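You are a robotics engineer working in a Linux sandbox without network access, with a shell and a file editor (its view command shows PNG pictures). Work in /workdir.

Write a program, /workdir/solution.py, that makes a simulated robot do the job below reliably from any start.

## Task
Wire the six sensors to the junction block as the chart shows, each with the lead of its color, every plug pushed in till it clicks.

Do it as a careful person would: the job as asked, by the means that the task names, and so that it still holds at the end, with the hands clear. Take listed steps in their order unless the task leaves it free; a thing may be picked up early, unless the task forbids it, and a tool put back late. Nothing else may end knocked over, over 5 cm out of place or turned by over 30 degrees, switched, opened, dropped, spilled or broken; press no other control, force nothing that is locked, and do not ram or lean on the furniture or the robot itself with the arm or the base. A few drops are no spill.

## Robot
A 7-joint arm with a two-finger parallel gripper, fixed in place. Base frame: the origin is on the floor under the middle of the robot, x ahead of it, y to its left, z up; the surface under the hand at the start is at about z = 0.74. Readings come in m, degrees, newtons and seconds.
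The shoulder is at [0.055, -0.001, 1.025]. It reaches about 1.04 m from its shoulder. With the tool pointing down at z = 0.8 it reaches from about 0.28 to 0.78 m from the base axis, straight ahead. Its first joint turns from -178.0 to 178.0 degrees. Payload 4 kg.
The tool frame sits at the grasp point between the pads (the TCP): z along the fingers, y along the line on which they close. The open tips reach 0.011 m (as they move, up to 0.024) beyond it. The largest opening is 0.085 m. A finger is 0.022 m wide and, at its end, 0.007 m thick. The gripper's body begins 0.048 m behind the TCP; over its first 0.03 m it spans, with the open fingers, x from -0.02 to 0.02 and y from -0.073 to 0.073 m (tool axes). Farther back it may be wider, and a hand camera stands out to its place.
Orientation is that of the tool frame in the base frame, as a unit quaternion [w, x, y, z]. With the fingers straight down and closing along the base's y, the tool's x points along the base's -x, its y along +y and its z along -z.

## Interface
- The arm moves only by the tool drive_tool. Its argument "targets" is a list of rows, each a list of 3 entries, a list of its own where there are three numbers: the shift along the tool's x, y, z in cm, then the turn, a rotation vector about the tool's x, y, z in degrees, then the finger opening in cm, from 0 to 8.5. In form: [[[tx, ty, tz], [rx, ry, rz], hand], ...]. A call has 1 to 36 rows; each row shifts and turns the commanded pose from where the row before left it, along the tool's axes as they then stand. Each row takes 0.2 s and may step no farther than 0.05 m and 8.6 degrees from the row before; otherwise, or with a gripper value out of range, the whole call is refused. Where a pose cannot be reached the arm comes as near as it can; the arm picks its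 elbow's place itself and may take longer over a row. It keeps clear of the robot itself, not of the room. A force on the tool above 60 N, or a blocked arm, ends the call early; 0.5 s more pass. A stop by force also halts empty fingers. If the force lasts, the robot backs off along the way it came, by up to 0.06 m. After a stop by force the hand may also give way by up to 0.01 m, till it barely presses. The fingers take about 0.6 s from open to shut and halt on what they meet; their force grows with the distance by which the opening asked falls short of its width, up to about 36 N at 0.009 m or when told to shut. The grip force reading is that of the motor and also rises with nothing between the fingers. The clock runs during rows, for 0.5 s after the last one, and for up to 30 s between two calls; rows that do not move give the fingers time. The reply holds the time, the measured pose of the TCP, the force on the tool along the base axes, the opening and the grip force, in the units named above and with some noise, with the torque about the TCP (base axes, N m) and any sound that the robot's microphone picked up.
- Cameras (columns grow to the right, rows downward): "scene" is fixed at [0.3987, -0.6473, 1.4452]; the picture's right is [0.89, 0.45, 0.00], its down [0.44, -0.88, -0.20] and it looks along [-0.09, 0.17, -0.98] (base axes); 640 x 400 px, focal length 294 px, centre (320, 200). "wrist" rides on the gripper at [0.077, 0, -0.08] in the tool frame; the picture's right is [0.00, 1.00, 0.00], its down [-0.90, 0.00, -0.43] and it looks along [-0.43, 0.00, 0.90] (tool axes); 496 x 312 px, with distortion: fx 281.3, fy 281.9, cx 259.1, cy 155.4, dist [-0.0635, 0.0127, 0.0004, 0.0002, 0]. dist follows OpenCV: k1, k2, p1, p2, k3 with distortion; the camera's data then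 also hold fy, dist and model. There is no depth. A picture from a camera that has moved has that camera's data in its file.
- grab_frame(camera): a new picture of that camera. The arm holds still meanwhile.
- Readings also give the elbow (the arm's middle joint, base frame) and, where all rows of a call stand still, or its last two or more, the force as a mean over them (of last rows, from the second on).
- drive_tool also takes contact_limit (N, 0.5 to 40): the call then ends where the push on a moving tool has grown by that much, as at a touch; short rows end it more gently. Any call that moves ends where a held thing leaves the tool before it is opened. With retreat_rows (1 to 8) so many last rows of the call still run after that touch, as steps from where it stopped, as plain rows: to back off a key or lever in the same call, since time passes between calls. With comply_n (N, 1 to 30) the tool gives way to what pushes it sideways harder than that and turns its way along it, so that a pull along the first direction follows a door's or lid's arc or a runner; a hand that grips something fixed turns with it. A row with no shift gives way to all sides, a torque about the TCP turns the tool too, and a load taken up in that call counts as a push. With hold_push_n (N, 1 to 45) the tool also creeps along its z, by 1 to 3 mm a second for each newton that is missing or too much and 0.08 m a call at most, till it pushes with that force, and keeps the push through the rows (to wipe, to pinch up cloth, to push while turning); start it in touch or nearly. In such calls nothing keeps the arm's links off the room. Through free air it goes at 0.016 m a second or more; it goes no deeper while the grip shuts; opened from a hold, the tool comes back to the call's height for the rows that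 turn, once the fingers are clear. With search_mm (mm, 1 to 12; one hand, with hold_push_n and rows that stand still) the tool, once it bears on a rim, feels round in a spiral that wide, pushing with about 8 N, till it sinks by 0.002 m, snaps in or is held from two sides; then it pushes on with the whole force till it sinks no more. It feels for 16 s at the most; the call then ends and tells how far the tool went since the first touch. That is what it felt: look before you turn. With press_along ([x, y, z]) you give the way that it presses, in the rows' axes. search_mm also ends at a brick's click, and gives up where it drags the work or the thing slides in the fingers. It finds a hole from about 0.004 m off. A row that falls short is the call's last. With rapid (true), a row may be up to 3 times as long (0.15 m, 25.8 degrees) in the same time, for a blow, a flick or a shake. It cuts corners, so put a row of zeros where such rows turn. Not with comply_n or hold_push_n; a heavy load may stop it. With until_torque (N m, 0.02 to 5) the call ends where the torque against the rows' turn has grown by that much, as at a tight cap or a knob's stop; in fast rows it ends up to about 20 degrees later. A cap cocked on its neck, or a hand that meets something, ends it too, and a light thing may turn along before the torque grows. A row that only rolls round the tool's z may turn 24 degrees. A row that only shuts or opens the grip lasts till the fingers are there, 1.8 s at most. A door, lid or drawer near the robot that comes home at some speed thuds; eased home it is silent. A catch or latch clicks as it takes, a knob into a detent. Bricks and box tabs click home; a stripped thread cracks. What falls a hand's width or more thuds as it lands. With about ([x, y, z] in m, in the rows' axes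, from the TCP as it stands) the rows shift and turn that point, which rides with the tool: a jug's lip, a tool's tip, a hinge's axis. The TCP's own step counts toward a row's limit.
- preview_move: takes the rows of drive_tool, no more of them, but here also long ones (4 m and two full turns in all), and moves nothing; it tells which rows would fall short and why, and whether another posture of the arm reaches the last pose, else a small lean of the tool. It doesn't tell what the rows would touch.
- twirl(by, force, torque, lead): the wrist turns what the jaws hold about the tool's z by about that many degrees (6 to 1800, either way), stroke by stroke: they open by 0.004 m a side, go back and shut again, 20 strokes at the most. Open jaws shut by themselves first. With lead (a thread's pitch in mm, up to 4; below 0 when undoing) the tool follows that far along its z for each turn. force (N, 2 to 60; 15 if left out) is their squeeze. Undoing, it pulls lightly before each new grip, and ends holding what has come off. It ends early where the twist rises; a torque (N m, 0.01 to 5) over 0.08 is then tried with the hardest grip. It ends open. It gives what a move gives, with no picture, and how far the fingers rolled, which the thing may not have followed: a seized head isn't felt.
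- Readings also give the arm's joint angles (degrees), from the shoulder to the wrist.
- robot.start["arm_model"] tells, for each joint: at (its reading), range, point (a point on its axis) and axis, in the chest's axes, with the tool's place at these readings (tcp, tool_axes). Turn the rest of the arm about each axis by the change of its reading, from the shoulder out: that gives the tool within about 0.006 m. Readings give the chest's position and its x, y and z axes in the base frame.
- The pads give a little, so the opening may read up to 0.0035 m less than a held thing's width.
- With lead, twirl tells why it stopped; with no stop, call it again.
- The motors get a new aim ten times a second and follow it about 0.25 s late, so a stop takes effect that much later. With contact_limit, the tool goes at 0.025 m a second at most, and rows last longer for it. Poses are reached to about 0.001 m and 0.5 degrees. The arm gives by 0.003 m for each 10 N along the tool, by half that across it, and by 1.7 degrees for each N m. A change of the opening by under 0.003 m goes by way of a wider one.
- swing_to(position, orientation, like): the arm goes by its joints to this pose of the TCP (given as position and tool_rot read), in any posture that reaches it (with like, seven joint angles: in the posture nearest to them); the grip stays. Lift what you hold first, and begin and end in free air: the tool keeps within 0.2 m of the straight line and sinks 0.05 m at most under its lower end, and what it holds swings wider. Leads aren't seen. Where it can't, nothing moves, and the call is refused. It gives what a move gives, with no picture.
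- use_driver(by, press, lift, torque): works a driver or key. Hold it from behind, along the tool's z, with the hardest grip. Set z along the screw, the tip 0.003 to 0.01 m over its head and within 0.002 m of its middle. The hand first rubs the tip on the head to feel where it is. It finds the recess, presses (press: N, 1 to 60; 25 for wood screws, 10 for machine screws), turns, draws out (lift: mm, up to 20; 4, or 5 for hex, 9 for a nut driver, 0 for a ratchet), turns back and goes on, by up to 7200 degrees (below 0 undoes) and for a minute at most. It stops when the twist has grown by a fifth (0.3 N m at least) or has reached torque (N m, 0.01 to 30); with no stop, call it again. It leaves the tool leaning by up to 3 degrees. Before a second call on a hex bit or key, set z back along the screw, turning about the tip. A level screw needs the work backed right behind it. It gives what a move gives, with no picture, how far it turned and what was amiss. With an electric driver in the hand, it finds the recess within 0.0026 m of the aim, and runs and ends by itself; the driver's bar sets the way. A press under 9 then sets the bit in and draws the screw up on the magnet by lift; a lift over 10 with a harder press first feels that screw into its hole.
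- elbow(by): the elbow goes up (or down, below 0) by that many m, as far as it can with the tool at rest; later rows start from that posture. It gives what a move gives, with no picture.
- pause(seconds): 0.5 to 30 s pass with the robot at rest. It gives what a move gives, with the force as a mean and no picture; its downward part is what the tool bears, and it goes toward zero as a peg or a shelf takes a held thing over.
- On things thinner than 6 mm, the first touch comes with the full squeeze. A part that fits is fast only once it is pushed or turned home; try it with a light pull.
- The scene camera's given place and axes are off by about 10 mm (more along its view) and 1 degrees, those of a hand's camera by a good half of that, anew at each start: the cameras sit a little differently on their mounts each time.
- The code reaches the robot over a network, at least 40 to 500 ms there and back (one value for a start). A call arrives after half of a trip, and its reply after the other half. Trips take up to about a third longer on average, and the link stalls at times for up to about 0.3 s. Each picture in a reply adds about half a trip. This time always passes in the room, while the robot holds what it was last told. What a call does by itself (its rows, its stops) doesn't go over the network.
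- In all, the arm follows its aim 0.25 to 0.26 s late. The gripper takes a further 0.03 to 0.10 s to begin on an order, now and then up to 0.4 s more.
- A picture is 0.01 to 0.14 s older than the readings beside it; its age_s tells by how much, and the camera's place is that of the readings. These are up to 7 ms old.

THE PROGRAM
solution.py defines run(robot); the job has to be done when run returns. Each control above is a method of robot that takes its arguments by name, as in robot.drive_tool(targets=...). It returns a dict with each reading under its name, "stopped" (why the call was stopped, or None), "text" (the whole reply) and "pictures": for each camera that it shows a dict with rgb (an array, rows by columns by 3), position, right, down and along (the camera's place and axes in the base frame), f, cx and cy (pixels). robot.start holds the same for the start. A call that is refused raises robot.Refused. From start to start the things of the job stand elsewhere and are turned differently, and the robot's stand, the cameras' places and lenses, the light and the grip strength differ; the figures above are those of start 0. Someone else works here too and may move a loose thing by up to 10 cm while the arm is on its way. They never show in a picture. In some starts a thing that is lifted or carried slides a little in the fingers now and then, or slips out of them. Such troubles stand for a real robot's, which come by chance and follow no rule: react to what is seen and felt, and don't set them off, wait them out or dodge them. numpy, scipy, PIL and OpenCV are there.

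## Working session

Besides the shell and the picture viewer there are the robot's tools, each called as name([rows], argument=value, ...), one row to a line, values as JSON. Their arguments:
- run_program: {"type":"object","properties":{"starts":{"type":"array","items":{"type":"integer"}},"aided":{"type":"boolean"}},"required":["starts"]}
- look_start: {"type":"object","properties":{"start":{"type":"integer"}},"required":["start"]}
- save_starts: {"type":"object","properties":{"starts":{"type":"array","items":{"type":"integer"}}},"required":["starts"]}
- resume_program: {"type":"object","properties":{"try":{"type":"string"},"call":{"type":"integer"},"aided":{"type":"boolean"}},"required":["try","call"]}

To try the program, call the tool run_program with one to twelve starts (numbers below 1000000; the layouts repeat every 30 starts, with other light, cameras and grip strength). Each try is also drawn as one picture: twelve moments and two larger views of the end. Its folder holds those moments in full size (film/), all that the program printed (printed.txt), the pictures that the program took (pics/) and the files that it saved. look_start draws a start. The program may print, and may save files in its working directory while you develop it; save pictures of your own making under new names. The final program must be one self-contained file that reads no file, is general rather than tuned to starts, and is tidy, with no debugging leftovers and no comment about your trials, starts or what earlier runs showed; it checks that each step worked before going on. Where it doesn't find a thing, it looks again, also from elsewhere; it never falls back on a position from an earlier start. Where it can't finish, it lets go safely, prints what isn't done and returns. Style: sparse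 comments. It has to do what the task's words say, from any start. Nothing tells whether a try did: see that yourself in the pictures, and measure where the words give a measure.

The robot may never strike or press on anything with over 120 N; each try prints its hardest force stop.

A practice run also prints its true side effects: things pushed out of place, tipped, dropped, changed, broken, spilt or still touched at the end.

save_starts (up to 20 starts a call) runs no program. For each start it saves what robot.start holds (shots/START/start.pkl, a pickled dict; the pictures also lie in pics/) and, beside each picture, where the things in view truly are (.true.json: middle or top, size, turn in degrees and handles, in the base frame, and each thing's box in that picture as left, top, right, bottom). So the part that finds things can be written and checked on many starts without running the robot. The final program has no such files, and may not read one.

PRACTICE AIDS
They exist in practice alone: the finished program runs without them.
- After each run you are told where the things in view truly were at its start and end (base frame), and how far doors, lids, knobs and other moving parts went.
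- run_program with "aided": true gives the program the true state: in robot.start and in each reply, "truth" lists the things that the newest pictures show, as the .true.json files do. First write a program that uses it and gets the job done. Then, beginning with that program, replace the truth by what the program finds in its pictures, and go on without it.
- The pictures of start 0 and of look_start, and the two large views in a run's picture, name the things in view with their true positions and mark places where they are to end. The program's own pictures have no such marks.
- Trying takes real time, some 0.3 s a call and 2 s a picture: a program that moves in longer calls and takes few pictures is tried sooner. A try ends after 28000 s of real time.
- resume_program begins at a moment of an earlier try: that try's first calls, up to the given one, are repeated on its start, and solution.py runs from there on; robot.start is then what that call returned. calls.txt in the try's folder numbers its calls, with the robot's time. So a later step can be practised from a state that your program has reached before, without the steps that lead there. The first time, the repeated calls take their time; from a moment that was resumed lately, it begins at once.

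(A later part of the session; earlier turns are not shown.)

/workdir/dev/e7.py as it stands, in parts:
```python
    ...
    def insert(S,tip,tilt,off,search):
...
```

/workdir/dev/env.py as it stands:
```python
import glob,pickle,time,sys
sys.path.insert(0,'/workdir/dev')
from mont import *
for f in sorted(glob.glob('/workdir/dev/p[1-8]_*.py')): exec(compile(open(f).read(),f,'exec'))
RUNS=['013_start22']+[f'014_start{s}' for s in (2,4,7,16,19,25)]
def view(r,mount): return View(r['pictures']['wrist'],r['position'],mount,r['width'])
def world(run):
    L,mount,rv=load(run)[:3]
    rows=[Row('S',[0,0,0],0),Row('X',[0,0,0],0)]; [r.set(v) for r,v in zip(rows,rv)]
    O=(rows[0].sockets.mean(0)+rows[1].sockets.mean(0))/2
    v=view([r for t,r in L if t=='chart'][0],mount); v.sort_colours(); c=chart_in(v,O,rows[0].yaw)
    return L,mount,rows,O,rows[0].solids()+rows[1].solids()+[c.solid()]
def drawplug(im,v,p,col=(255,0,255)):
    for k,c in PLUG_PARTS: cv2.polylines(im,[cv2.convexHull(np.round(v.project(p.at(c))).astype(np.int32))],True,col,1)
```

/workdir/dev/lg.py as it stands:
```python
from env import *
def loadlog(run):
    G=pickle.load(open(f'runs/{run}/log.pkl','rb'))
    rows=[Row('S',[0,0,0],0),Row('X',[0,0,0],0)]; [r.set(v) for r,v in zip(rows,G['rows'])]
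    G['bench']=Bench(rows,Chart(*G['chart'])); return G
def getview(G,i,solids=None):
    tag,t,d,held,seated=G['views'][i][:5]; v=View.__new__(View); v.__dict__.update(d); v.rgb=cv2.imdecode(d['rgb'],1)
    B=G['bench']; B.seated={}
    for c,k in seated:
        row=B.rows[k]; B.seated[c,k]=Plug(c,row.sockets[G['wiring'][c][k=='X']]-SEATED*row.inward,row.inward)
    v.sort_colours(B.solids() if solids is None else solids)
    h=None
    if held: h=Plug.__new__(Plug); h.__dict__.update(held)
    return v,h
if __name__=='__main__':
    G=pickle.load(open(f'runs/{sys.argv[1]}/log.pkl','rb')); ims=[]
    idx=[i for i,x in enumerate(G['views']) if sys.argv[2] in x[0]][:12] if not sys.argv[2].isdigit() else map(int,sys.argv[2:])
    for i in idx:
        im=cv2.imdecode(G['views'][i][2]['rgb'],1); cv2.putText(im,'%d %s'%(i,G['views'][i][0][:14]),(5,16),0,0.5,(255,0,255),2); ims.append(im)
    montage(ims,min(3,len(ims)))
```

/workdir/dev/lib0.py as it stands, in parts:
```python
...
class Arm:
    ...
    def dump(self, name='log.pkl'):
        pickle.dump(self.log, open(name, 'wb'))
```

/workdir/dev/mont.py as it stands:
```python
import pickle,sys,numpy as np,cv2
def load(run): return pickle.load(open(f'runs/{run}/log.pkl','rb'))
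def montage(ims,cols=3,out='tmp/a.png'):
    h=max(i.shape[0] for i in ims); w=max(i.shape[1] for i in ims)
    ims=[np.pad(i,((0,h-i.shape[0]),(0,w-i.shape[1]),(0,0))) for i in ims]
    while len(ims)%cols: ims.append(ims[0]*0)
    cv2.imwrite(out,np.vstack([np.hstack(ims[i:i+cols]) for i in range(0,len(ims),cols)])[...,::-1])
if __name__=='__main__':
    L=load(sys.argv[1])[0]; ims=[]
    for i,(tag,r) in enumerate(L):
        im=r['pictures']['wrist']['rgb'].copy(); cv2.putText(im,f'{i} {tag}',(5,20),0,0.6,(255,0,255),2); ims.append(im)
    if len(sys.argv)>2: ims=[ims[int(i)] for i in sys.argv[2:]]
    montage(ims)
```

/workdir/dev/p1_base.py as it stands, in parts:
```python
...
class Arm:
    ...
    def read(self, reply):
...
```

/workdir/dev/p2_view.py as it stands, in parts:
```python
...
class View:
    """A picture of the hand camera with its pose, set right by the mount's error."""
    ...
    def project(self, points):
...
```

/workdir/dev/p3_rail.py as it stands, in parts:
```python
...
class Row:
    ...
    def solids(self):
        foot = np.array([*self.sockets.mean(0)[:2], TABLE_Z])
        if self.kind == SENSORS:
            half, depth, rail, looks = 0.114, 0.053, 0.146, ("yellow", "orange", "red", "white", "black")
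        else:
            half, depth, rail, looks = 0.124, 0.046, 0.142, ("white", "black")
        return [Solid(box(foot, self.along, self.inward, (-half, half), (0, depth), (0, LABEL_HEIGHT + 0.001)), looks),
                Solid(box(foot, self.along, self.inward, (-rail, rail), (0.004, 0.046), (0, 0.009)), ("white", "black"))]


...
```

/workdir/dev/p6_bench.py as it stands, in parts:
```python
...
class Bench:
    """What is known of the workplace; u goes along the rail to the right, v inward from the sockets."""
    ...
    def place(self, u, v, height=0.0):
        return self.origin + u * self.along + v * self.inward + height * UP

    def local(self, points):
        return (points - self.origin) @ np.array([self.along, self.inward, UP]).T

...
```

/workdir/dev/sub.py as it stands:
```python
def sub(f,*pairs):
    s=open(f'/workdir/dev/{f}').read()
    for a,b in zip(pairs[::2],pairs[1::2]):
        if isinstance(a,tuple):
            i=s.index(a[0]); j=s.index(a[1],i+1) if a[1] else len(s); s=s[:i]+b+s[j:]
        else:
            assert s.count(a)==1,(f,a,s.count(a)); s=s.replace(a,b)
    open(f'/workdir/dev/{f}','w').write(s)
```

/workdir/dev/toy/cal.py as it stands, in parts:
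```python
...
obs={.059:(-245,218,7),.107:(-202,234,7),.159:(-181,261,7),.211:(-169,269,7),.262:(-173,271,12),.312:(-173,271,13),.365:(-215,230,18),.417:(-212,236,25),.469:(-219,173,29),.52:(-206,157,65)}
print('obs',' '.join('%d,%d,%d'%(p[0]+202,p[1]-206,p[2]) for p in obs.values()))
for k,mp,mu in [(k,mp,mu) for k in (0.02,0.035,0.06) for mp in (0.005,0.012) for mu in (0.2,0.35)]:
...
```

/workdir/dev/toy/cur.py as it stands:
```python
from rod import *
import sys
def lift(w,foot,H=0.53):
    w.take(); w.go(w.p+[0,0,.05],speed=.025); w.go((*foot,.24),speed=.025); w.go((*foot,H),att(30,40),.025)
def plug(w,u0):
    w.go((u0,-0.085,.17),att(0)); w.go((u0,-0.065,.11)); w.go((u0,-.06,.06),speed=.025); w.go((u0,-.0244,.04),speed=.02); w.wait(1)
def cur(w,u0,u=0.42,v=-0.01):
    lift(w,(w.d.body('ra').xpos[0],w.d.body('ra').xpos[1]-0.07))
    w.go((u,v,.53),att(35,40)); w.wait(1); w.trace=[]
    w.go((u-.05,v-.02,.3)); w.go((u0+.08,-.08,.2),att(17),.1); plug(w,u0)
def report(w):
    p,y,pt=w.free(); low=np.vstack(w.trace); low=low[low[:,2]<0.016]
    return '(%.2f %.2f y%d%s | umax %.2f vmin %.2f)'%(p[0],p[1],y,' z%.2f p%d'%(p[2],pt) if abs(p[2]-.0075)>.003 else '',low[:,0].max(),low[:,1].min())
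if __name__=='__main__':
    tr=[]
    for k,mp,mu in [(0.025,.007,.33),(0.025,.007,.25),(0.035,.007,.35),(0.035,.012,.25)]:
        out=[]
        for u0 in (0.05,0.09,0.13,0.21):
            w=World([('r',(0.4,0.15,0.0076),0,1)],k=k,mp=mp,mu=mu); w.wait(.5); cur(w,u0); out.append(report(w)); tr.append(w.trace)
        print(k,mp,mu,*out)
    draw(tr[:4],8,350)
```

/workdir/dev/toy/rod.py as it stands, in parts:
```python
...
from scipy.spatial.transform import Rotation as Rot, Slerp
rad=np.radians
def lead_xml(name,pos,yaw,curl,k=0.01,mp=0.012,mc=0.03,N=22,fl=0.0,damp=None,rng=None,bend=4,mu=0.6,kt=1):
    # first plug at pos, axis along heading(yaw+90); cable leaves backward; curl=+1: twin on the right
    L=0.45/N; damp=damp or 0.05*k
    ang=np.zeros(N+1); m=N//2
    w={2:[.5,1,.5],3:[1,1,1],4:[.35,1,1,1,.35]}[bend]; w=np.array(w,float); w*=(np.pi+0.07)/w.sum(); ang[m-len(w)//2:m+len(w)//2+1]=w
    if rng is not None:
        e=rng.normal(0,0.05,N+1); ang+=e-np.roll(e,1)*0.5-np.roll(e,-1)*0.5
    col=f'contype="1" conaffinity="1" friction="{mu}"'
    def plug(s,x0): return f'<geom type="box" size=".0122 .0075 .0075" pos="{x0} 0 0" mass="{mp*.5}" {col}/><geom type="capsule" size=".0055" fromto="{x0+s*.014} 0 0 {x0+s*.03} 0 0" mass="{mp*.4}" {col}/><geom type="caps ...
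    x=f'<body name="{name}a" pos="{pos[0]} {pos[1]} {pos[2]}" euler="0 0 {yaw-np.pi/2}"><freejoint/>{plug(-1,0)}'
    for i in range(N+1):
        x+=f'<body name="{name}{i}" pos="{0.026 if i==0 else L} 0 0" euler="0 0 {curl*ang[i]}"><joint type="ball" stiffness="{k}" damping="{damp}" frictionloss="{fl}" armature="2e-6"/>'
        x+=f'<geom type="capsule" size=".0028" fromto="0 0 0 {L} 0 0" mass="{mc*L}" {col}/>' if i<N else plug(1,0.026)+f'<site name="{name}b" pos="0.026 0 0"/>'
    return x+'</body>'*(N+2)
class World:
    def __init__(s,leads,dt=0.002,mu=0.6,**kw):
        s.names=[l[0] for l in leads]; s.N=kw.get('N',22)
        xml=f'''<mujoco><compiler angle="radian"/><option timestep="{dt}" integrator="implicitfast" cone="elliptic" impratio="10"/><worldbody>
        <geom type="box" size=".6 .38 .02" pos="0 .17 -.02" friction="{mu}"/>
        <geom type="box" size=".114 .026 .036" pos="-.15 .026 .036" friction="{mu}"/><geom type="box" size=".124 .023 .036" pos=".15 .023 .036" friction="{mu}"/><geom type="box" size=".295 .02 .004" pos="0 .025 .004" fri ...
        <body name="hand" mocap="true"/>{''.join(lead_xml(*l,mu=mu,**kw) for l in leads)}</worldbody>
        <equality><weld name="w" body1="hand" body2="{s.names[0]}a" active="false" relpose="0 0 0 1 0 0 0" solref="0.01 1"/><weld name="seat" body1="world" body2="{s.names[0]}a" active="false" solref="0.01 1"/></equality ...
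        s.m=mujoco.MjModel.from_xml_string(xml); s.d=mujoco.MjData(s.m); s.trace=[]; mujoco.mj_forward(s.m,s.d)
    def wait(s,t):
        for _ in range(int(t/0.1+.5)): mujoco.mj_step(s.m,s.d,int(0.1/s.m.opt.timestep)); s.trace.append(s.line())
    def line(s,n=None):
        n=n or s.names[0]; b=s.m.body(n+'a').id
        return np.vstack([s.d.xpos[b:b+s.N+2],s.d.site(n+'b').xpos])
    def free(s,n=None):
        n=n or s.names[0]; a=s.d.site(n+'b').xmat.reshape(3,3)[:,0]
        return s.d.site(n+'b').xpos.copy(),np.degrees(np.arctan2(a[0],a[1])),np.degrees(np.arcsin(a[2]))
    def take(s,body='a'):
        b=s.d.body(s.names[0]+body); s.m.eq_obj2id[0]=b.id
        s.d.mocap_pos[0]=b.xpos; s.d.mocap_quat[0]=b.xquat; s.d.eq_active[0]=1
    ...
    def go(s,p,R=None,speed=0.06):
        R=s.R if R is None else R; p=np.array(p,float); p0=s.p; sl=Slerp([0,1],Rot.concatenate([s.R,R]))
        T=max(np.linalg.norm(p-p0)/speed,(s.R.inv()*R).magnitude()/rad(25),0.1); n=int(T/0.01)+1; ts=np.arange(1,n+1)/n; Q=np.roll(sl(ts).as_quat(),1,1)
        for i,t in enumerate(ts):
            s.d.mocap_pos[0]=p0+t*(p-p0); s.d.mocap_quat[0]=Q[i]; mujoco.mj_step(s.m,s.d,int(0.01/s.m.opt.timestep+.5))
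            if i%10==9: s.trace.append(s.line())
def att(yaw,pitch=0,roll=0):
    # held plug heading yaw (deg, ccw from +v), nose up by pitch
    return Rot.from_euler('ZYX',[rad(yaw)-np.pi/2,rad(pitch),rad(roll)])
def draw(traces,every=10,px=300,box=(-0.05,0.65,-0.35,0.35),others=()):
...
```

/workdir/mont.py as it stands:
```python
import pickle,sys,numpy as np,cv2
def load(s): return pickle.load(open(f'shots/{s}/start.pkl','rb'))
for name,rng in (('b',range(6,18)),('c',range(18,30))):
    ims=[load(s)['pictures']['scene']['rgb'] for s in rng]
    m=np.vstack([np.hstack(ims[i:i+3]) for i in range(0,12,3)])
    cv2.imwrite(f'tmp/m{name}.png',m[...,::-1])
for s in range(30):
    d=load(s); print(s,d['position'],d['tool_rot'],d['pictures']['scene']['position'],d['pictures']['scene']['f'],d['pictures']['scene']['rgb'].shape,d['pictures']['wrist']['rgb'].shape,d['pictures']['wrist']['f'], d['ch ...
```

View /workdir/tmp/a.png

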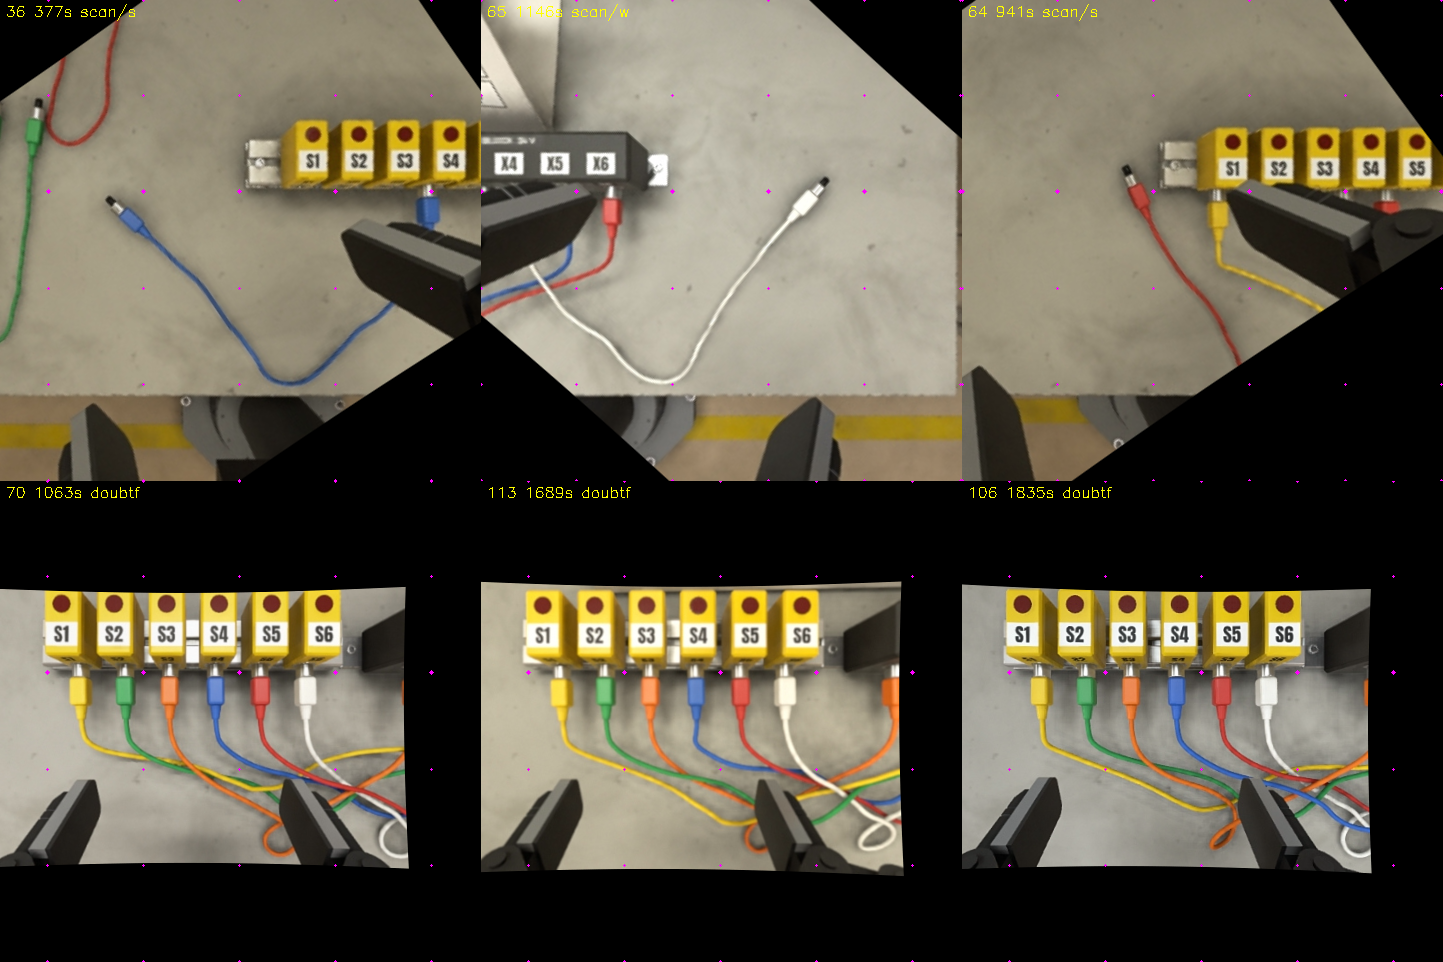

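```bash
cd /workdir/dev/toy; python3 - <<'E'
s=open('rod.py').read()
s=s.replace("mu=0.6,kt=1):","mu=0.6,rest=1,fs=1):")
s=s.replace('''euler="0 0 {curl*ang[i]}"><joint type="ball" stiffness="{k}" damping="{damp}" frictionloss="{fl}" armature="2e-6"/>\'''','''euler="0 0 {curl*ang[i]*rest}"><joint name="{name}j{i}" type="ball" stiffness="{k}" damping="{damp}" frictionloss="{fl}" solimpfriction="0.99 0.999 0.001" armature="2e-5"/>\'
        INIT[f'{name}j{i}']=curl*ang[i]*(1-rest)''')
s=s.replace("rad=np.radians","rad=np.radians; INIT={}")
s=s.replace("s.trace=[]; mujoco.mj_forward","s.trace=[]\n        for j,a in INIT.items():\n            if j[0] in s.names: s.d.joint(j).qpos=[np.cos(a/2),0,0,np.sin(a/2)]\n        mujoco.mj_forward")
open('rod.py','w').write(s)
E
cat > cal2.py <<'E'
from cur import *
import time
from multiprocessing import Pool
def one(kw):
    t=time.time(); w=World([('r',(0.4,0.1,0.0076),rad(-15),-1)],**kw); w.wait(1); w.take(); out=['%d'%(1000*np.linalg.norm(w.free()[0]-w.p))]
    for z in (.107,.211,.312,.417,.469,.52):
        w.go((0.4,0.1+0.008*max(0,z-.24)/.28,z),att(-15+15*max(0,z-.24)/.28,40*max(0,z-.24)/.28),0.03); out.append('%d,%d,%d'%tuple(1000*(w.free()[0]-[0.4,0.1,0])))
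    for u0 in (0.05,0.13):
        w=World([('r',(0.4,0.15,0.0076),0,1)],**kw); w.wait(.5); cur(w,u0); l=w.line(); kk=l[l[:,1].argmin()]; out.append(report(w)[:-12]+' k%.2f %.2f'%(kk[0]-u0,kk[1]))
    return ' '.join(map(str,kw.values()))+' : '+' '.join(out)+' %ds'%(time.time()-t),w.trace
if __name__=='__main__':
    print('obs 45 0,28,7 33,63,7 29,65,13 -10,30,25 -17,-33,29 -4,-49,65 (0.29 0 y32) (0.40 -0.03 y45 k.11 -.2)')
    R=Pool(2).map(one,eval(sys.argv[1]))
    for r in R: print(r[0])
    draw([r[1] for r in R[:5]],8,300)
E
time python3 cal2.py "[dict(k=k,fl=fl,rest=rest,mu=0.5,mp=0.008,damp=0.001) for k,fl,rest in [(0.002,0.002,1),(0.005,0.002,1),(0.005,0.004,1),(0.002,0.004,0),(0.01,0.002,1),(0.002,0.002,0),(0.005,0.001,1),(0.002,0.007,1)]]"
```

```text
obs 45 0,28,7 33,63,7 29,65,13 -10,30,25 -17,-33,29 -4,-49,65 (0.29 0 y32) (0.40 -0.03 y45 k.11 -.2)
0.002 0.002 1 0.5 0.008 0.001 : 33 -28,30,7 -26,61,10 -25,65,14 -22,71,21 -22,76,27 5,-18,38 (0.41 -0.07 y24 | umax 0.48 k0.17 -0.17 (0.45 -0.06 y4 | umax 0.48 k0.17 -0.22 10s
0.005 0.002 1 0.5 0.008 0.001 : 33 -28,30,7 -26,55,10 -24,59,15 -21,65,23 -21,68,29 4,-32,42 (0.41 -0.07 y36 | umax 0.47 k0.15 -0.21 (0.45 -0.06 y24 | umax 0.47 k0.14 -0.22 9s
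0.005 0.004 1 0.5 0.008 0.001 : 33 -28,29,7 -25,47,12 -22,51,18 -20,60,27 -16,46,32 1,-2,52 (0.37 -0.08 y41 | umax 0.43 k0.15 -0.23 (0.41 -0.07 y34 | umax 0.44 k0.13 -0.24 9s
0.002 0.004 0 0.5 0.008 0.001 : 33 -29,28,7 -29,52,11 -29,55,14 -26,60,20 -26,66,26 8,-6,37 (0.40 -0.07 y24 | umax 0.43 k0.20 -0.20 (0.42 -0.07 y10 | umax 0.43 k0.18 -0.23 10s
0.01 0.002 1 0.5 0.008 0.001 : 33 -28,29,7 -26,48,11 -24,52,17 -22,59,25 -19,52,31 -3,-16,50 (0.39 -0.08 y51 | umax 0.44 k0.14 -0.22 (0.42 -0.07 y40 | umax 0.44 k0.11 -0.24 10s
0.002 0.002 0 0.5 0.008 0.001 : 33 -30,27,7 -36,49,10 -39,50,9 -37,53,13 -38,58,21 -10,16,33 (0.43 -0.06 y33 | umax 0.43 k0.22 -0.18 (0.42 -0.06 y11 | umax 0.43 k0.19 -0.22 11s
0.005 0.001 1 0.5 0.008 0.001 : 33 -29,22,7 -34,42,10 -37,44,10 -36,47,14 -37,53,23 0,-24,37 (0.42 -0.07 y65 | umax 0.45 k0.12 -0.16 (0.43 -0.06 y38 | umax 0.45 k0.12 -0.23 13s
0.002 0.007 1 0.5 0.008 0.001 : 33 -28,28,8 -26,41,12 -23,45,19 -21,54,27 -10,26,33 3,-4,61 (0.34 -0.09 y42 | umax 0.43 k0.12 -0.25 (0.39 -0.08 y33 | umax 0.43 k0.11 -0.25 9s
real	0m43.092s
user	1m24.044s
sys	0m0.085s
```

View /workdir/tmp/a.png

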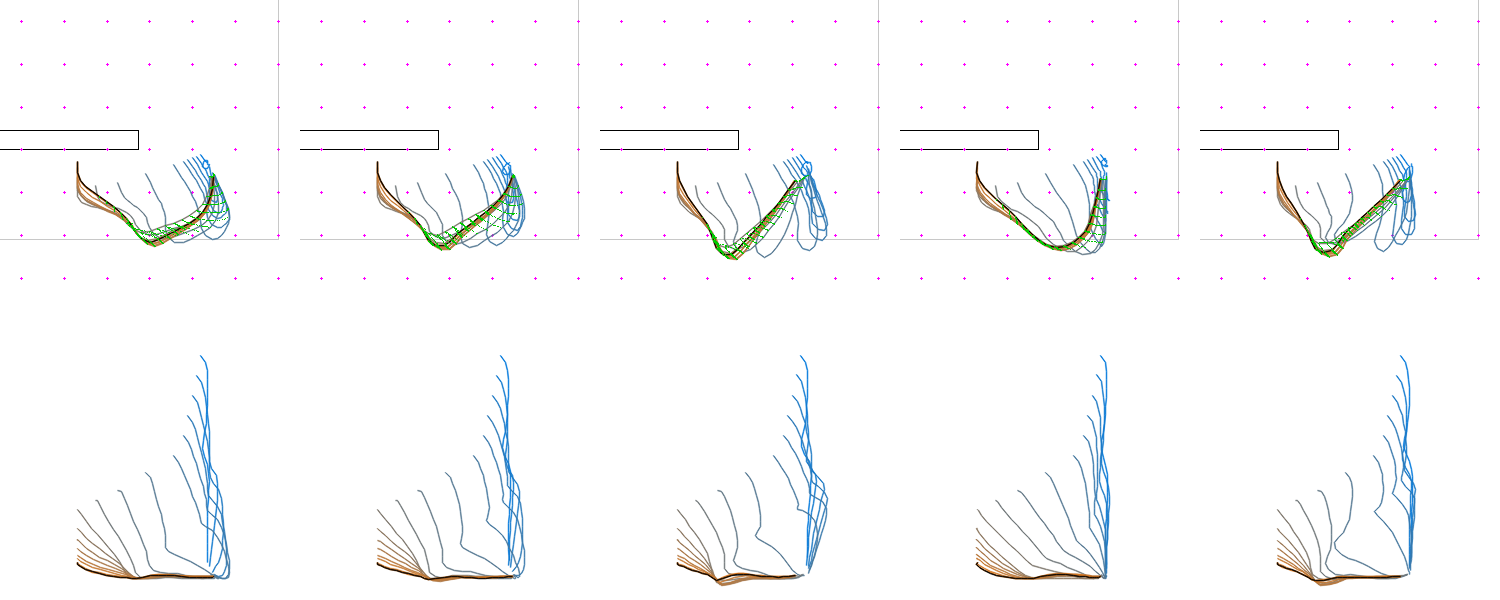

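```bash
cd /workdir; ls shots | wc -l; python3 - <<'E'
import json,glob
for s in (2,11):
    T={}
    for f in glob.glob(f'shots/{s}/pics/*.true.json'):
        for t in json.load(open(f))['things']: T[t['name'],tuple(t['centre'])]=t
    print(s,[k[0] for k in T])
print([t for t in T.values() if 'plug' not in t['name'] and 'lead' not in t['name']][:3])
E
cat dev/t8.py | head -30
```

```text
30
2 ['yellow lead', 'yellow plug', 'yellow plug', 'green lead', 'green plug', 'green plug', 'orange lead', 'orange plug', 'orange plug', 'blue lead', 'blue plug', 'blue plug', 'red lead', 'red plug', 'red plug', 'white lead']
11 ['yellow lead', 'yellow plug', 'yellow plug', 'green lead', 'green plug', 'green plug', 'orange lead', 'orange plug', 'orange plug', 'blue lead', 'blue plug', 'blue plug', 'red lead', 'red plug', 'red plug', 'white lead']
[]
from env import *
class FR:
    start=pickle.load(open('shots/0/start.pkl','rb'))
for run in RUNS:
    L,mount,rows,O,solids=world(run); t=time.time()
    v=view([r for t,r in L if t=='chart'][0],mount); v.sort_colours(); c=chart_in(v,O,rows[0].yaw)
    B=Bench(rows,c); J=Job(FR); J.bench=B; J.wiring=read_chart(v,c)
    vs=[view(r,mount) for tag,r in L if tag=='side']; [v.sort_colours(solids) for v in vs]; B.record(vs,COLOURS); t1=time.time()
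    g=J.choose(list(COLOURS))
    print(run,{c:(len([p for p in B.loose if p.colour==c]),len(B.pieces(c)),int(B.covered_by(c,[o for o in COLOURS if o!=c]))) for c in COLOURS},round(t1-t,1),round(time.time()-t1,1),g.plug.colour)
    for c in COLOURS:
        out=[]
        for p in B.loose:
            if p.colour==c:
                g=J.plan(p); out.append((J.row_for(p),B.local(p.centre)[:2].round(2).tolist(),'cr'*int(p.crowded)+'cv'*int(p.covered),g and (round(g.cost,1),g.style[1],round(np.degrees(g.style[2])),round(np.degrees(g.style[3])),'D' if g.direct else 'I'))); side=J.side_of(p.centre)
        l=J.landing(c,"X" if side>0 else "S"); print('  ',c,str(out).replace('np.float64',''),B.local(l[0])[:2].round(2),round(l[1],2))
```

```bash
cd /workdir; cat dev/env.py; cat > dev/layouts.py <<'E'
from env import *
import json,glob
from lg import loadlog
F={}
for run in RUNS:
    L,mount,rows,O,solids=world(run); F[int(run.split('start')[1])%30]=Bench(rows,None)
for f in sorted(glob.glob('runs/02[26]*/log.pkl')):
    run=f.split('/')[1]; F[int(run.split('start')[1])%30]=loadlog(run)['bench']
C=dict(yellow=(220,190,0),green=(0,160,0),orange=(255,120,0),blue=(0,0,255),red=(255,0,0),white=(120,120,120))
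ims=[]; OUT={}
for s,B in sorted(F.items()):
    im=np.full((210,390,3),255,np.uint8); T=lambda P:np.c_[195+300*np.array(P)[:,0],135-300*np.array(P)[:,1]].astype(np.int32)
    cv2.rectangle(im,*map(tuple,T([[-.6,-.21],[.6,.6]])),(180,180,180)); cv2.rectangle(im,*map(tuple,T([[-.274,0],[.274,.046]])),(0,0,0))
    for u in (-.5,-.4,-.3,.3,.4,.5): cv2.circle(im,tuple(T([[u,0]])[0]),1,(255,0,255),-1)
    for f in glob.glob(f'shots/{s}/pics/*.true.json'):
        for t in json.load(open(f))['things']:
            if t['name'].endswith('lead'):
                P=B.local(np.array(t['corners'])); cv2.polylines(im,[T(P)],True,C[t['name'][:-5]],2 if t['top_z']>0.76 else 1,16); OUT.setdefault(s,{})[t['name'][:-5]]=P
    cv2.putText(im,'%d base u%.2f'%(s,B.local(np.zeros(3))[0]),(140,200),0,0.45,(0,0,0),1); ims.append(im)
montage(ims,4); pickle.dump(OUT,open('tmp/layouts.pkl','wb'))
E
python3 dev/layouts.py
```

```text
import glob,pickle,time,sys
sys.path.insert(0,'/workdir/dev')
from mont import *
for f in sorted(glob.glob('/workdir/dev/p[1-8]_*.py')): exec(compile(open(f).read(),f,'exec'))
RUNS=['013_start22']+[f'014_start{s}' for s in (2,4,7,16,19,25)]
def view(r,mount): return View(r['pictures']['wrist'],r['position'],mount,r['width'])
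def world(run):
    L,mount,rv=load(run)[:3]
    rows=[Row('S',[0,0,0],0),Row('X',[0,0,0],0)]; [r.set(v) for r,v in zip(rows,rv)]
    O=(rows[0].sockets.mean(0)+rows[1].sockets.mean(0))/2
    v=view([r for t,r in L if t=='chart'][0],mount); v.sort_colours(); c=chart_in(v,O,rows[0].yaw)
    return L,mount,rows,O,rows[0].solids()+rows[1].solids()+[c.solid()]
def drawplug(im,v,p,col=(255,0,255)):
    for k,c in PLUG_PARTS: cv2.polylines(im,[cv2.convexHull(np.round(v.project(p.at(c))).astype(np.int32))],True,col,1)
```

View /workdir/tmp/a.png

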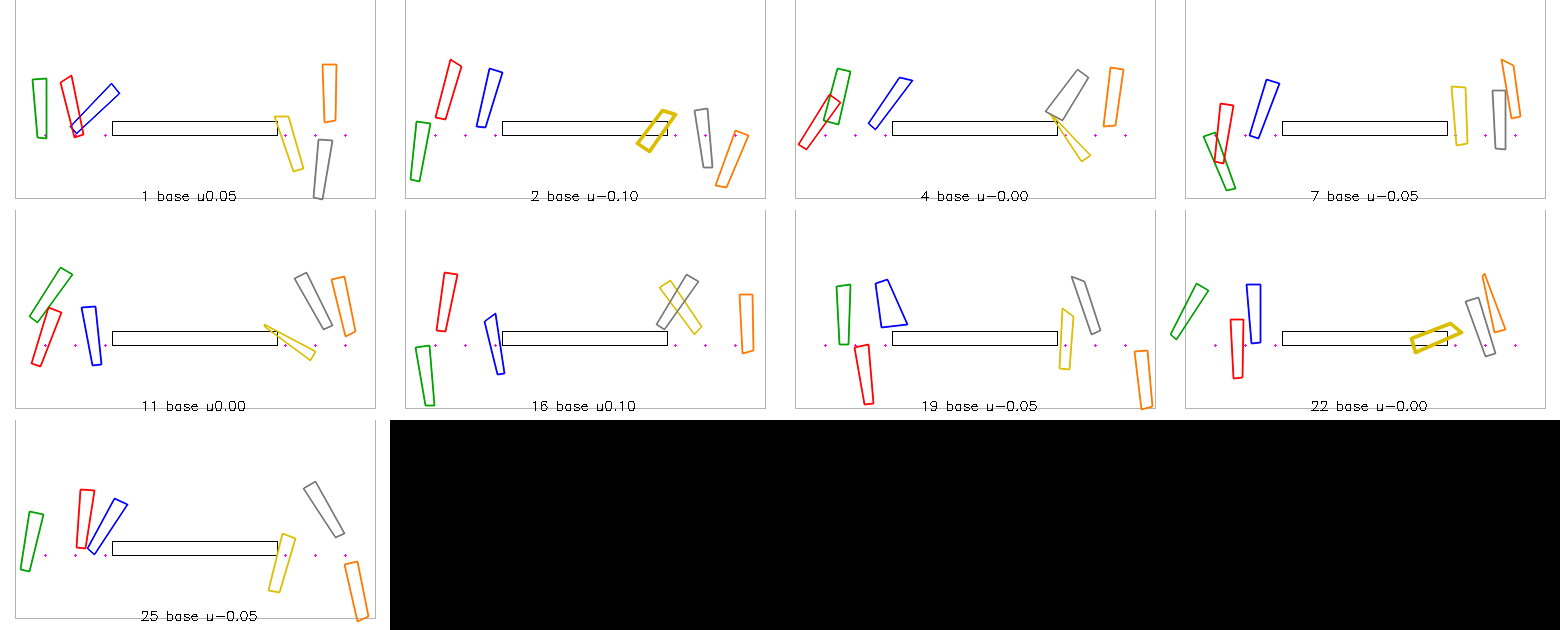

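```bash
cd /workdir; ls runs/024_start4/pics | grep scene | grep png | tr '\n' ' '; python3 - <<'E'
import sys,glob,json; sys.path.insert(0,'dev')
from mont import *
import cv2,numpy as np
fs=sorted(glob.glob('runs/024_start4/pics/*scene*.png'))
ims=[]
for f in fs[4:20]:
    im=cv2.imread(f)[...,::-1].copy(); ims.append(cv2.resize(im,None,fx=0.6,fy=0.6,interpolation=cv2.INTER_AREA))
montage(ims,4)
E
```

```text
000_scene.png 041_scene.png 043_scene.png 045_scene.png 047_scene.png 049_scene.png 051_scene.png 053_scene.png 055_scene.png 057_scene.png 059_scene.png 061_scene.png 063_scene.png 065_scene.png 067_scene.png 068_scene.png 071_scene.png 073_scene.png 075_scene.png 076_scene.png 078_scene.png 080_scene.png 081_scene.png 083_scene.png 085_scene.png 087_scene.png 089_scene.png 091_scene.png 093_scene.png 095_scene.png 097_scene.png 099_scene.png 101_scene.png 103_scene.png 105_scene.png 
```

View /workdir/tmp/a.png

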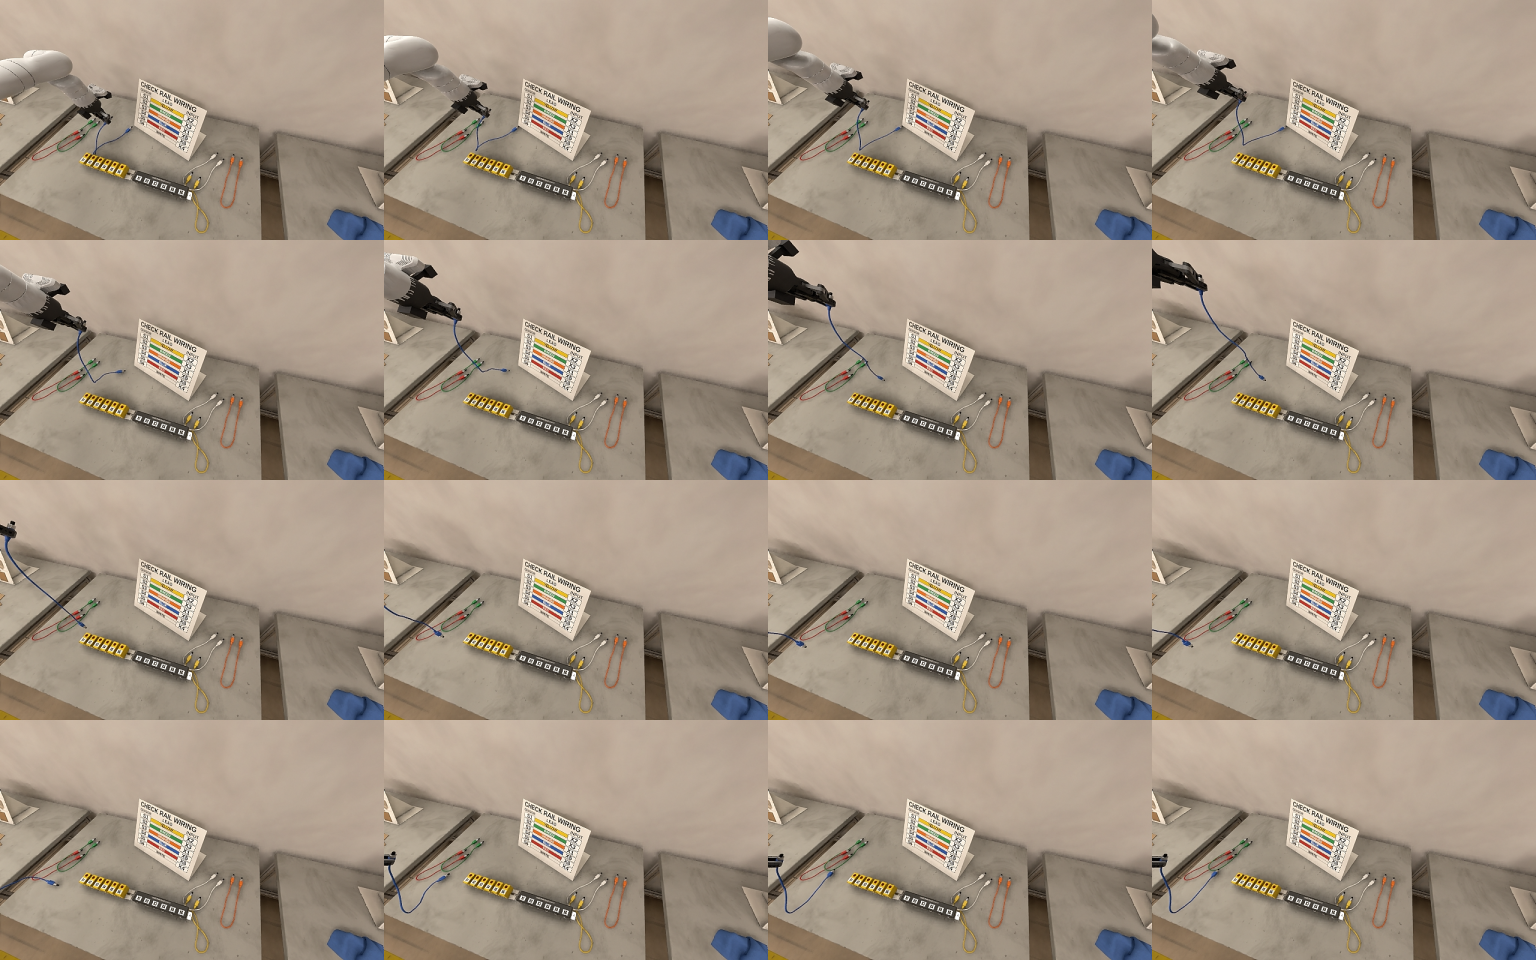

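```bash
cd /workdir; cat runs/021_start*/printed.txt runs/020_start*/printed.txt | cut -c1-150 | head -50; grep -n "hold_push\|drive {'contact_limit': 6}" runs/026_start32/log.txt | sed -n 1,6p | cut -c1-200
```

```text
twin outward A (0.35 -0.00 45) (0.42 0.03 37) (0.32 -0.02 -10)
twin outward B (0.37 0.03 39) (0.41 -0.03 35) (0.48 -0.02 32)
twin outward C (0.39 -0.06 57) (0.41 -0.07 46) (0.54 -0.01 43)
twin inward  A (0.33 0.09 -158) (0.33 0.06 60) (0.44 0.02 -60)
twin inward  B (0.34 0.03 -145) (0.38 -0.01 -61) (0.43 0.04 -106)
twin inward  C (0.34 0.05 -139) (0.40 0.00 -55) (0.37 0.03 -69)
Not wired: the yellow, green, orange, blue, red, white lead
cpu 5 views 4   30.0  []
twin outward A ? ? ?
twin outward B ? ? ?
twin outward C ? ? ?
twin inward  A ? ? ?
twin inward  B (0.32 0.06 -156) (0.29 0.12 175) (0.29 0.08 156)
twin inward  C (0.36 -0.10 -21) (0.41 -0.02 -48) (0.34 0.07 -169)
Not wired: the yellow, green, orange, blue, red, white lead
cpu 5 views 4  271.8  []
twin inward  A (0.23 -0.03 38) (0.45 -0.06 -136) (0.47 -0.04 -159)
twin inward  B (0.46 -0.02 6) (0.30 0.07 161) (0.53 -0.03 -132)
twin inward  C (0.45 -0.04 -127) (0.42 -0.08 33) (0.49 -0.10 32)
twin outward A (0.37 0.13 103) (0.51 -0.00 153) (0.47 0.02 24)
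twin outward B (0.40 0.02 48) (0.49 0.03 54) (0.51 0.04 38)
twin outward C (0.15 -0.21 90) (0.41 -0.03 37) (0.49 -0.04 34)
Not wired: the yellow, green, orange, blue, red, white lead
cpu 5 views 4   33.1  []
A [[([0.31, -0.05], -170)], [([0.31, -0.07], -120)], [([0.34, -0.06], -125)]]
B [[([0.28, -0.08], 154)], [([0.35, -0.06], 147)], [([0.38, -0.05], 136)]]
C [[([0.3, -0.05], 49)], [([0.33, -0.04], 34)], [([0.36, -0.06], 35)]]
D [[([0.29, -0.05], 48)], [([0.33, -0.04], 160)], [([0.36, -0.06], -145)]]
Not wired: the yellow, green, orange, blue, red, white lead
cpu 4 views 4   28.9  []
Stopped: the lead caught or slipped
Not wired: the yellow, green, orange, blue, red, white lead
cpu 3 views 4   76.9  ['76:carry:the lead caught or slipped']
A [[([-0.0, -0.2], -122)], [([0.12, -0.03], 12)], [([0.33, -0.06], 61)]]
B [[([0.26, -0.04], -143)], [([0.3, -0.06], 76)], [([0.33, -0.03], 43)]]
C [[([0.28, -0.01], -147)], [([0.31, -0.06], 80)], [([0.35, -0.06], 50)]]
D [[([0.32, -0.01], -132)], [([0.26, -0.05], 40)], [([0.37, -0.03], 51)]]
Not wired: the yellow, green, orange, blue, red, white lead
cpu 4 views 4   50.5  []
26: 186.1      drive {'hold_push_n': 24, 'search_mm': 6} stop=row 3: it sank and bears again, or heard=snap F=[-8.96, 0.71, 1.83] w=0.0152 j= [0.0082, 0.0, 0.0007]
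28: 189.0      drive {'contact_limit': 6} stop=row 6: the force on the tool chang heard=None F=[1.0, 0.4, -0.3] w=0.0152 j= 
36: 210.1      drive {'contact_limit': 6} stop=row 8: the force on the tool chang heard=None F=[0.2, -0.3, 0.5] w=0.026 j= 
49: 248.0      drive {'contact_limit': 6} stop=row 8: the force on the tool chang heard=None F=[-0.5, 0.0, 0.4] w=0.0264 j= 
70: 367.5      drive {'hold_push_n': 24, 'search_mm': 6} stop=row 3: it sank and bears again, or heard=snap F=[-8.51, 0.08, 1.9] w=0.0147 j= [0.0078, -0.0001, 0.0006]
83: 442.3      drive {'hold_push_n': 24, 'search_mm': 6} stop=row 3: it sank and bears again, or heard=snap F=[-8.36, 1.25, 1.93] w=0.0149 j= [0.0079, -0.0002, 0.0008]
```

```bash
cd /workdir; cat > tmp/v.py <<'E'
import sys; sys.path.insert(0,'dev')
from lg import *
G=loadlog('026_start32'); B=G['bench']; ims=[]
for i,x in enumerate(G['views']):
    if 'measure' in x[0] or i in (18,19):
        v=View.__new__(View); v.__dict__.update(x[2]); im=cv2.imdecode(x[2]['rgb'],1)
        for side in (-1,1):
            P=B.place(side*0.283,0.025,0.01); uv=v.project(P)
            if 30<uv[0]<466 and 30<uv[1]<282:
                M=np.array([[1/4,0,uv[0]-45],[0,1/4,uv[1]-45]]); c=cv2.warpAffine(im,M,(360,360),flags=cv2.INTER_CUBIC|cv2.WARP_INVERSE_MAP)
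                for s in B.rows['S' if side<0 else 'X'].solids():
                    for q in v.project(s.corners): cv2.circle(c,tuple(((q-uv+45)*4).astype(int).tolist()),2,(255,0,255),-1)
                cv2.putText(c,str(i),(5,16),0,0.5,(255,0,255),2); ims.append(c)
montage(ims[:8],4)
E
python3 tmp/v.py
```

```text
(no output)
```

View /workdir/tmp/a.png

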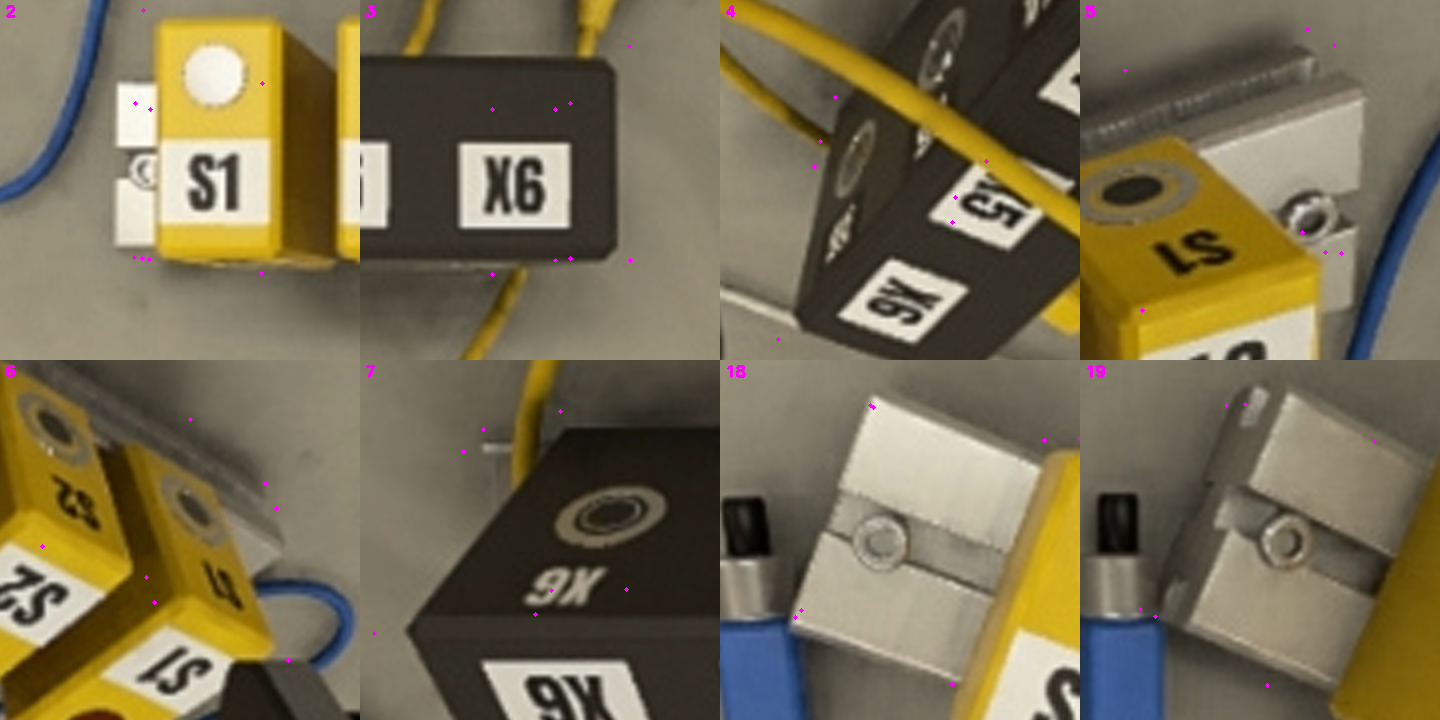

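```bash
cd /workdir; cat > tmp/v.py <<'E'
import sys; sys.path.insert(0,'dev')
from lg import *
G=loadlog('026_start32'); B=G['bench']
def ray(i,px):
    v=View.__new__(View); v.__dict__.update(G['views'][i][2]); uv=v.project(B.place(-0.283,0.025,0.01))-45+np.array(px)/4
    return v,uv
for pts in ({18:(152,38),19:(205,35),2:(117,84)},{18:(72,262),19:(110,265),2:(117,246)}):
    R=[ray(i,p) for i,p in pts.items()]
    r=least_squares(lambda x:np.concatenate([v.project(B.place(*x))-uv for v,uv in R]),[-0.29,0.02,0.01]); print(r.x.round(4),r.fun.round(1))
E
python3 tmp/v.py
```

```text
[-0.295   0.0479  0.0224] [ 0.4 -0.4 -0.   0.1 -0.4  0.6]
[-0.2948  0.0056  0.0228] [ 0.5  0.2 -0.  -0.5 -0.5  0.7]
```

```bash
cd /workdir; python3 - <<'E'
import sys; sys.path.insert(0,'dev')
import os; os.chdir('dev')
from sub import sub
sub('p3_rail.py', '''half, depth, rail, looks = 0.114, 0.053, 0.146, ("yellow"''', '''half, depth, looks = 0.114, 0.053, ("yellow"''',
 '''half, depth, rail, looks = 0.124, 0.046, 0.142, ("white"''', '''half, depth, looks = 0.124, 0.046, ("white"''',
 '''(-rail, rail), (0.004, 0.046), (0, 0.009))''', '''(-0.146, 0.146), (0.004, 0.049), (0, 0.023))''')
E
cd dev/toy; sed -i 's/size=".295 .02 .004" pos="0 .025 .004"/size=".295 .021 .011" pos="0 .027 .011"/' rod.py; cat > fit.py <<'E'
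from cur import *
from multiprocessing import Pool
import pickle,time
def score(kw):
    try:
        w=World([('r',(0.4,0.15,0.0076),0,1)],N=16,bend=2,**kw); w.wait(.3); f0=w.free()[0]; w.take(); o=[]
        w.go((0.4,0.15,.211),speed=.06); o+=[np.linalg.norm((w.free()[0]-f0)[:2])]
        w.go((0.4,0.15,.24)); w.go((0.4,0.158,.52),att(0,40)); w.go((0.391,-0.005,.518),att(35,40)); w.wait(1.5); o+=list(w.free()[0])
        w.go((0.366,-0.015,.411)); o+=list(w.free()[0][:2]); w.go((0.338,-0.027,.29)); o+=list(w.free()[0][:2]); w.go((.21,-.075,.183),att(17),.1); o+=list(w.free()[0][:2])
        plug(w,.13); l=w.line(); kk=l[l[:,1].argmin()]; o+=list(w.free()[0][:2])+[w.free()[1]/500,kk[0],kk[1]]
        w.go((.05,-.0244,.04)); o+=[w.free()[0][0]]
        obs=[.09,.455,-.06,.067,.432,-.035,.436,.022,.422,.038,.40,-.02,42/500,.24,-.2,.31]
        return float(np.sqrt(np.mean((np.array(o)-obs)**2))),kw,np.round(o,3)
    except Exception as e: return 9,kw,e
if __name__=='__main__':
    rng=np.random.default_rng(0); keys=['k','fl','mu','mp','mc','rest']; m=np.log([.012,.002,.35,.006,.02,.9]); C=np.diag(np.array([.7,.9,.4,.6,.6,.25])**2); t=time.time(); A=[]
    with Pool(2) as P:
        while time.time()-t<420:
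            X=rng.multivariate_normal(m,C,30); R=P.map(score,[dict(zip(keys,np.exp(x).round(5).tolist()),damp=0.001) for x in X]); A+=[(r[0],x,r) for r,x in zip(R,X)]
            A.sort(key=lambda a:a[0]); E=np.array([a[1] for a in A[:12]]); m=E.mean(0); C=0.5*C+0.8*np.cov(E.T)
    print(len(A)); [print(round(a[0],4),a[2][1]) for a in A[:5]]; print(A[0][2][2].tolist())
E
python3 fit.py 2>&1 | tail -8
```

```text
360
0.0199 {'k': 0.00999, 'fl': 0.00173, 'mu': 0.34233, 'mp': 0.00315, 'mc': 0.02351, 'rest': 0.57486, 'damp': 0.001}
0.0201 {'k': 0.01024, 'fl': 0.00111, 'mu': 0.28974, 'mp': 0.00398, 'mc': 0.01931, 'rest': 0.59348, 'damp': 0.001}
0.0201 {'k': 0.01415, 'fl': 0.00208, 'mu': 0.38838, 'mp': 0.00329, 'mc': 0.02886, 'rest': 0.56412, 'damp': 0.001}
0.0202 {'k': 0.00877, 'fl': 0.00098, 'mu': 0.24019, 'mp': 0.00422, 'mc': 0.0183, 'rest': 0.57531, 'damp': 0.001}
0.0202 {'k': 0.01541, 'fl': 0.00138, 'mu': 0.33346, 'mp': 0.00439, 'mc': 0.02941, 'rest': 0.63289, 'damp': 0.001}
[0.088, 0.428, -0.024, 0.044, 0.422, -0.041, 0.442, 0.025, 0.432, 0.021, 0.382, -0.023, 0.048, 0.246, -0.23, 0.335]
```

```bash
cd /workdir/dev/toy; cat > paths.py <<'E'
from cur import *
from multiprocessing import Pool
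SETS=[dict(k=.01,fl=.00173,mu=.34,mp=.00315,mc=.0235,rest=.575,damp=.001,N=16,bend=2),dict(k=.018,fl=.0004,mu=.33,mp=.005,mc=.03,rest=.8,damp=.001,N=16,bend=2)]
def trial(a):
    kw,path,u0,curl=a
    w=World([('r',(0.4,0.15,0.0076),0,curl)],**kw); w.wait(.3); w.take(); w.go((0.4,0.12,.24)); w.go((0.4,0.08,.55),att(30,40),.08)
    P=path(u0); w.go(P[0][:3],att(*P[0][3:])); w.wait(1); w.trace=[]
    for q in P[1:]: w.go(q[:3],att(*q[3:]))
    plug(w,u0); tips=np.array([l[-1] for l in w.trace]); T=tips[np.argmax(tips[:,2]<0.036)]; on=tips[tips[:,2]<0.036]; p,y,pt=w.free()
    return 'T%.2f %.2f +u%.2f +v%.2f -> %.2f %.2f y%d%s'%(T[0],T[1],on[:,0].max()-T[0],on[:,1].max()-T[1],p[0],p[1],y,'!'*int(p[2]>.011)),w.trace
def P0(u0): return [(.36,-.01,.53,35,40),(.31,-.03,.3,35,40),(u0+.08,-.08,.2,17,0)]
def P1(u0): return [(.36,.04,.53,35,40),(.35,.03,.47,35,40),(.30,-.09,.3,35,30),(u0+.04,-.11,.18,17,0)]
def P2(u0): return [(.36,.04,.53,0,40),(.36,.04,.47,0,40),(.30,-.09,.3,0,30),(u0+.04,-.11,.18,0,0)]
def P3(u0): return [(.37,.02,.53,35,40),(.37,.02,.48,35,40),(.28,-.08,.33,35,30),(u0,-.11,.18,17,0)]
def P4(u0): return [(.37,.02,.53,35,40),(.37,.02,.48,35,40),(.32,-.06,.39,35,30),(.27,-.12,.28,25,15),(u0,-.11,.16,10,0)]
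if __name__=='__main__':
    ps=[globals()[n] for n in sys.argv[1:]]; jobs=[(kw,p,u0,1) for p in ps for kw in SETS for u0 in (.13,.25)]
    R=Pool(2).map(trial,jobs)
    for i,p in enumerate(ps): print(p.__name__,' | '.join(r[0] for r in R[4*i:4*i+4]))
    draw([r[1] for r in R[::4]][:5],6,300)
E
python3 paths.py P0 P1 P2 P3 P4
```

```text
P0 T0.39 -0.03 +u0.01 +v0.06 -> 0.37 0.01 y16 | T0.39 -0.03 +u0.01 +v0.06 -> 0.38 0.02 y0 | T0.40 -0.03 +u0.04 +v0.06 -> 0.34 -0.05 y32 | T0.40 -0.03 +u0.05 +v0.06 -> 0.41 -0.01 y12
P1 T0.39 0.02 +u0.00 +v0.00 -> 0.36 -0.03 y22 | T0.39 0.02 +u0.00 +v0.00 -> 0.38 -0.02 y8 | T0.40 0.01 +u0.00 +v0.00 -> 0.34 -0.05 y31 | T0.40 0.01 +u0.00 +v0.00 -> 0.38 -0.03 y11
P2 T0.38 0.01 +u0.00 +v0.00 -> 0.34 -0.02 y20 | T0.38 0.01 +u0.00 +v0.00 -> 0.35 -0.03 y13 | T0.39 -0.00 +u0.00 +v0.00 -> 0.34 -0.05 y30 | T0.39 -0.00 +u0.00 +v0.00 -> 0.36 -0.04 y11
P3 T0.40 0.00 +u0.00 +v0.00 -> 0.38 -0.02 y23 | T0.40 0.00 +u0.00 +v0.00 -> 0.39 -0.03 y14 | T0.42 0.00 +u0.00 +v0.00 -> 0.35 -0.05 y32 | T0.42 0.00 +u0.00 +v0.00 -> 0.38 -0.04 y15
P4 T0.40 0.00 +u0.00 +v0.00 -> 0.38 -0.03 y25 | T0.40 0.00 +u0.00 +v0.00 -> 0.39 -0.04 y16 | T0.42 0.00 +u0.00 +v0.00 -> 0.34 -0.07 y37 | T0.42 0.00 +u0.00 +v0.00 -> 0.38 -0.05 y18
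```

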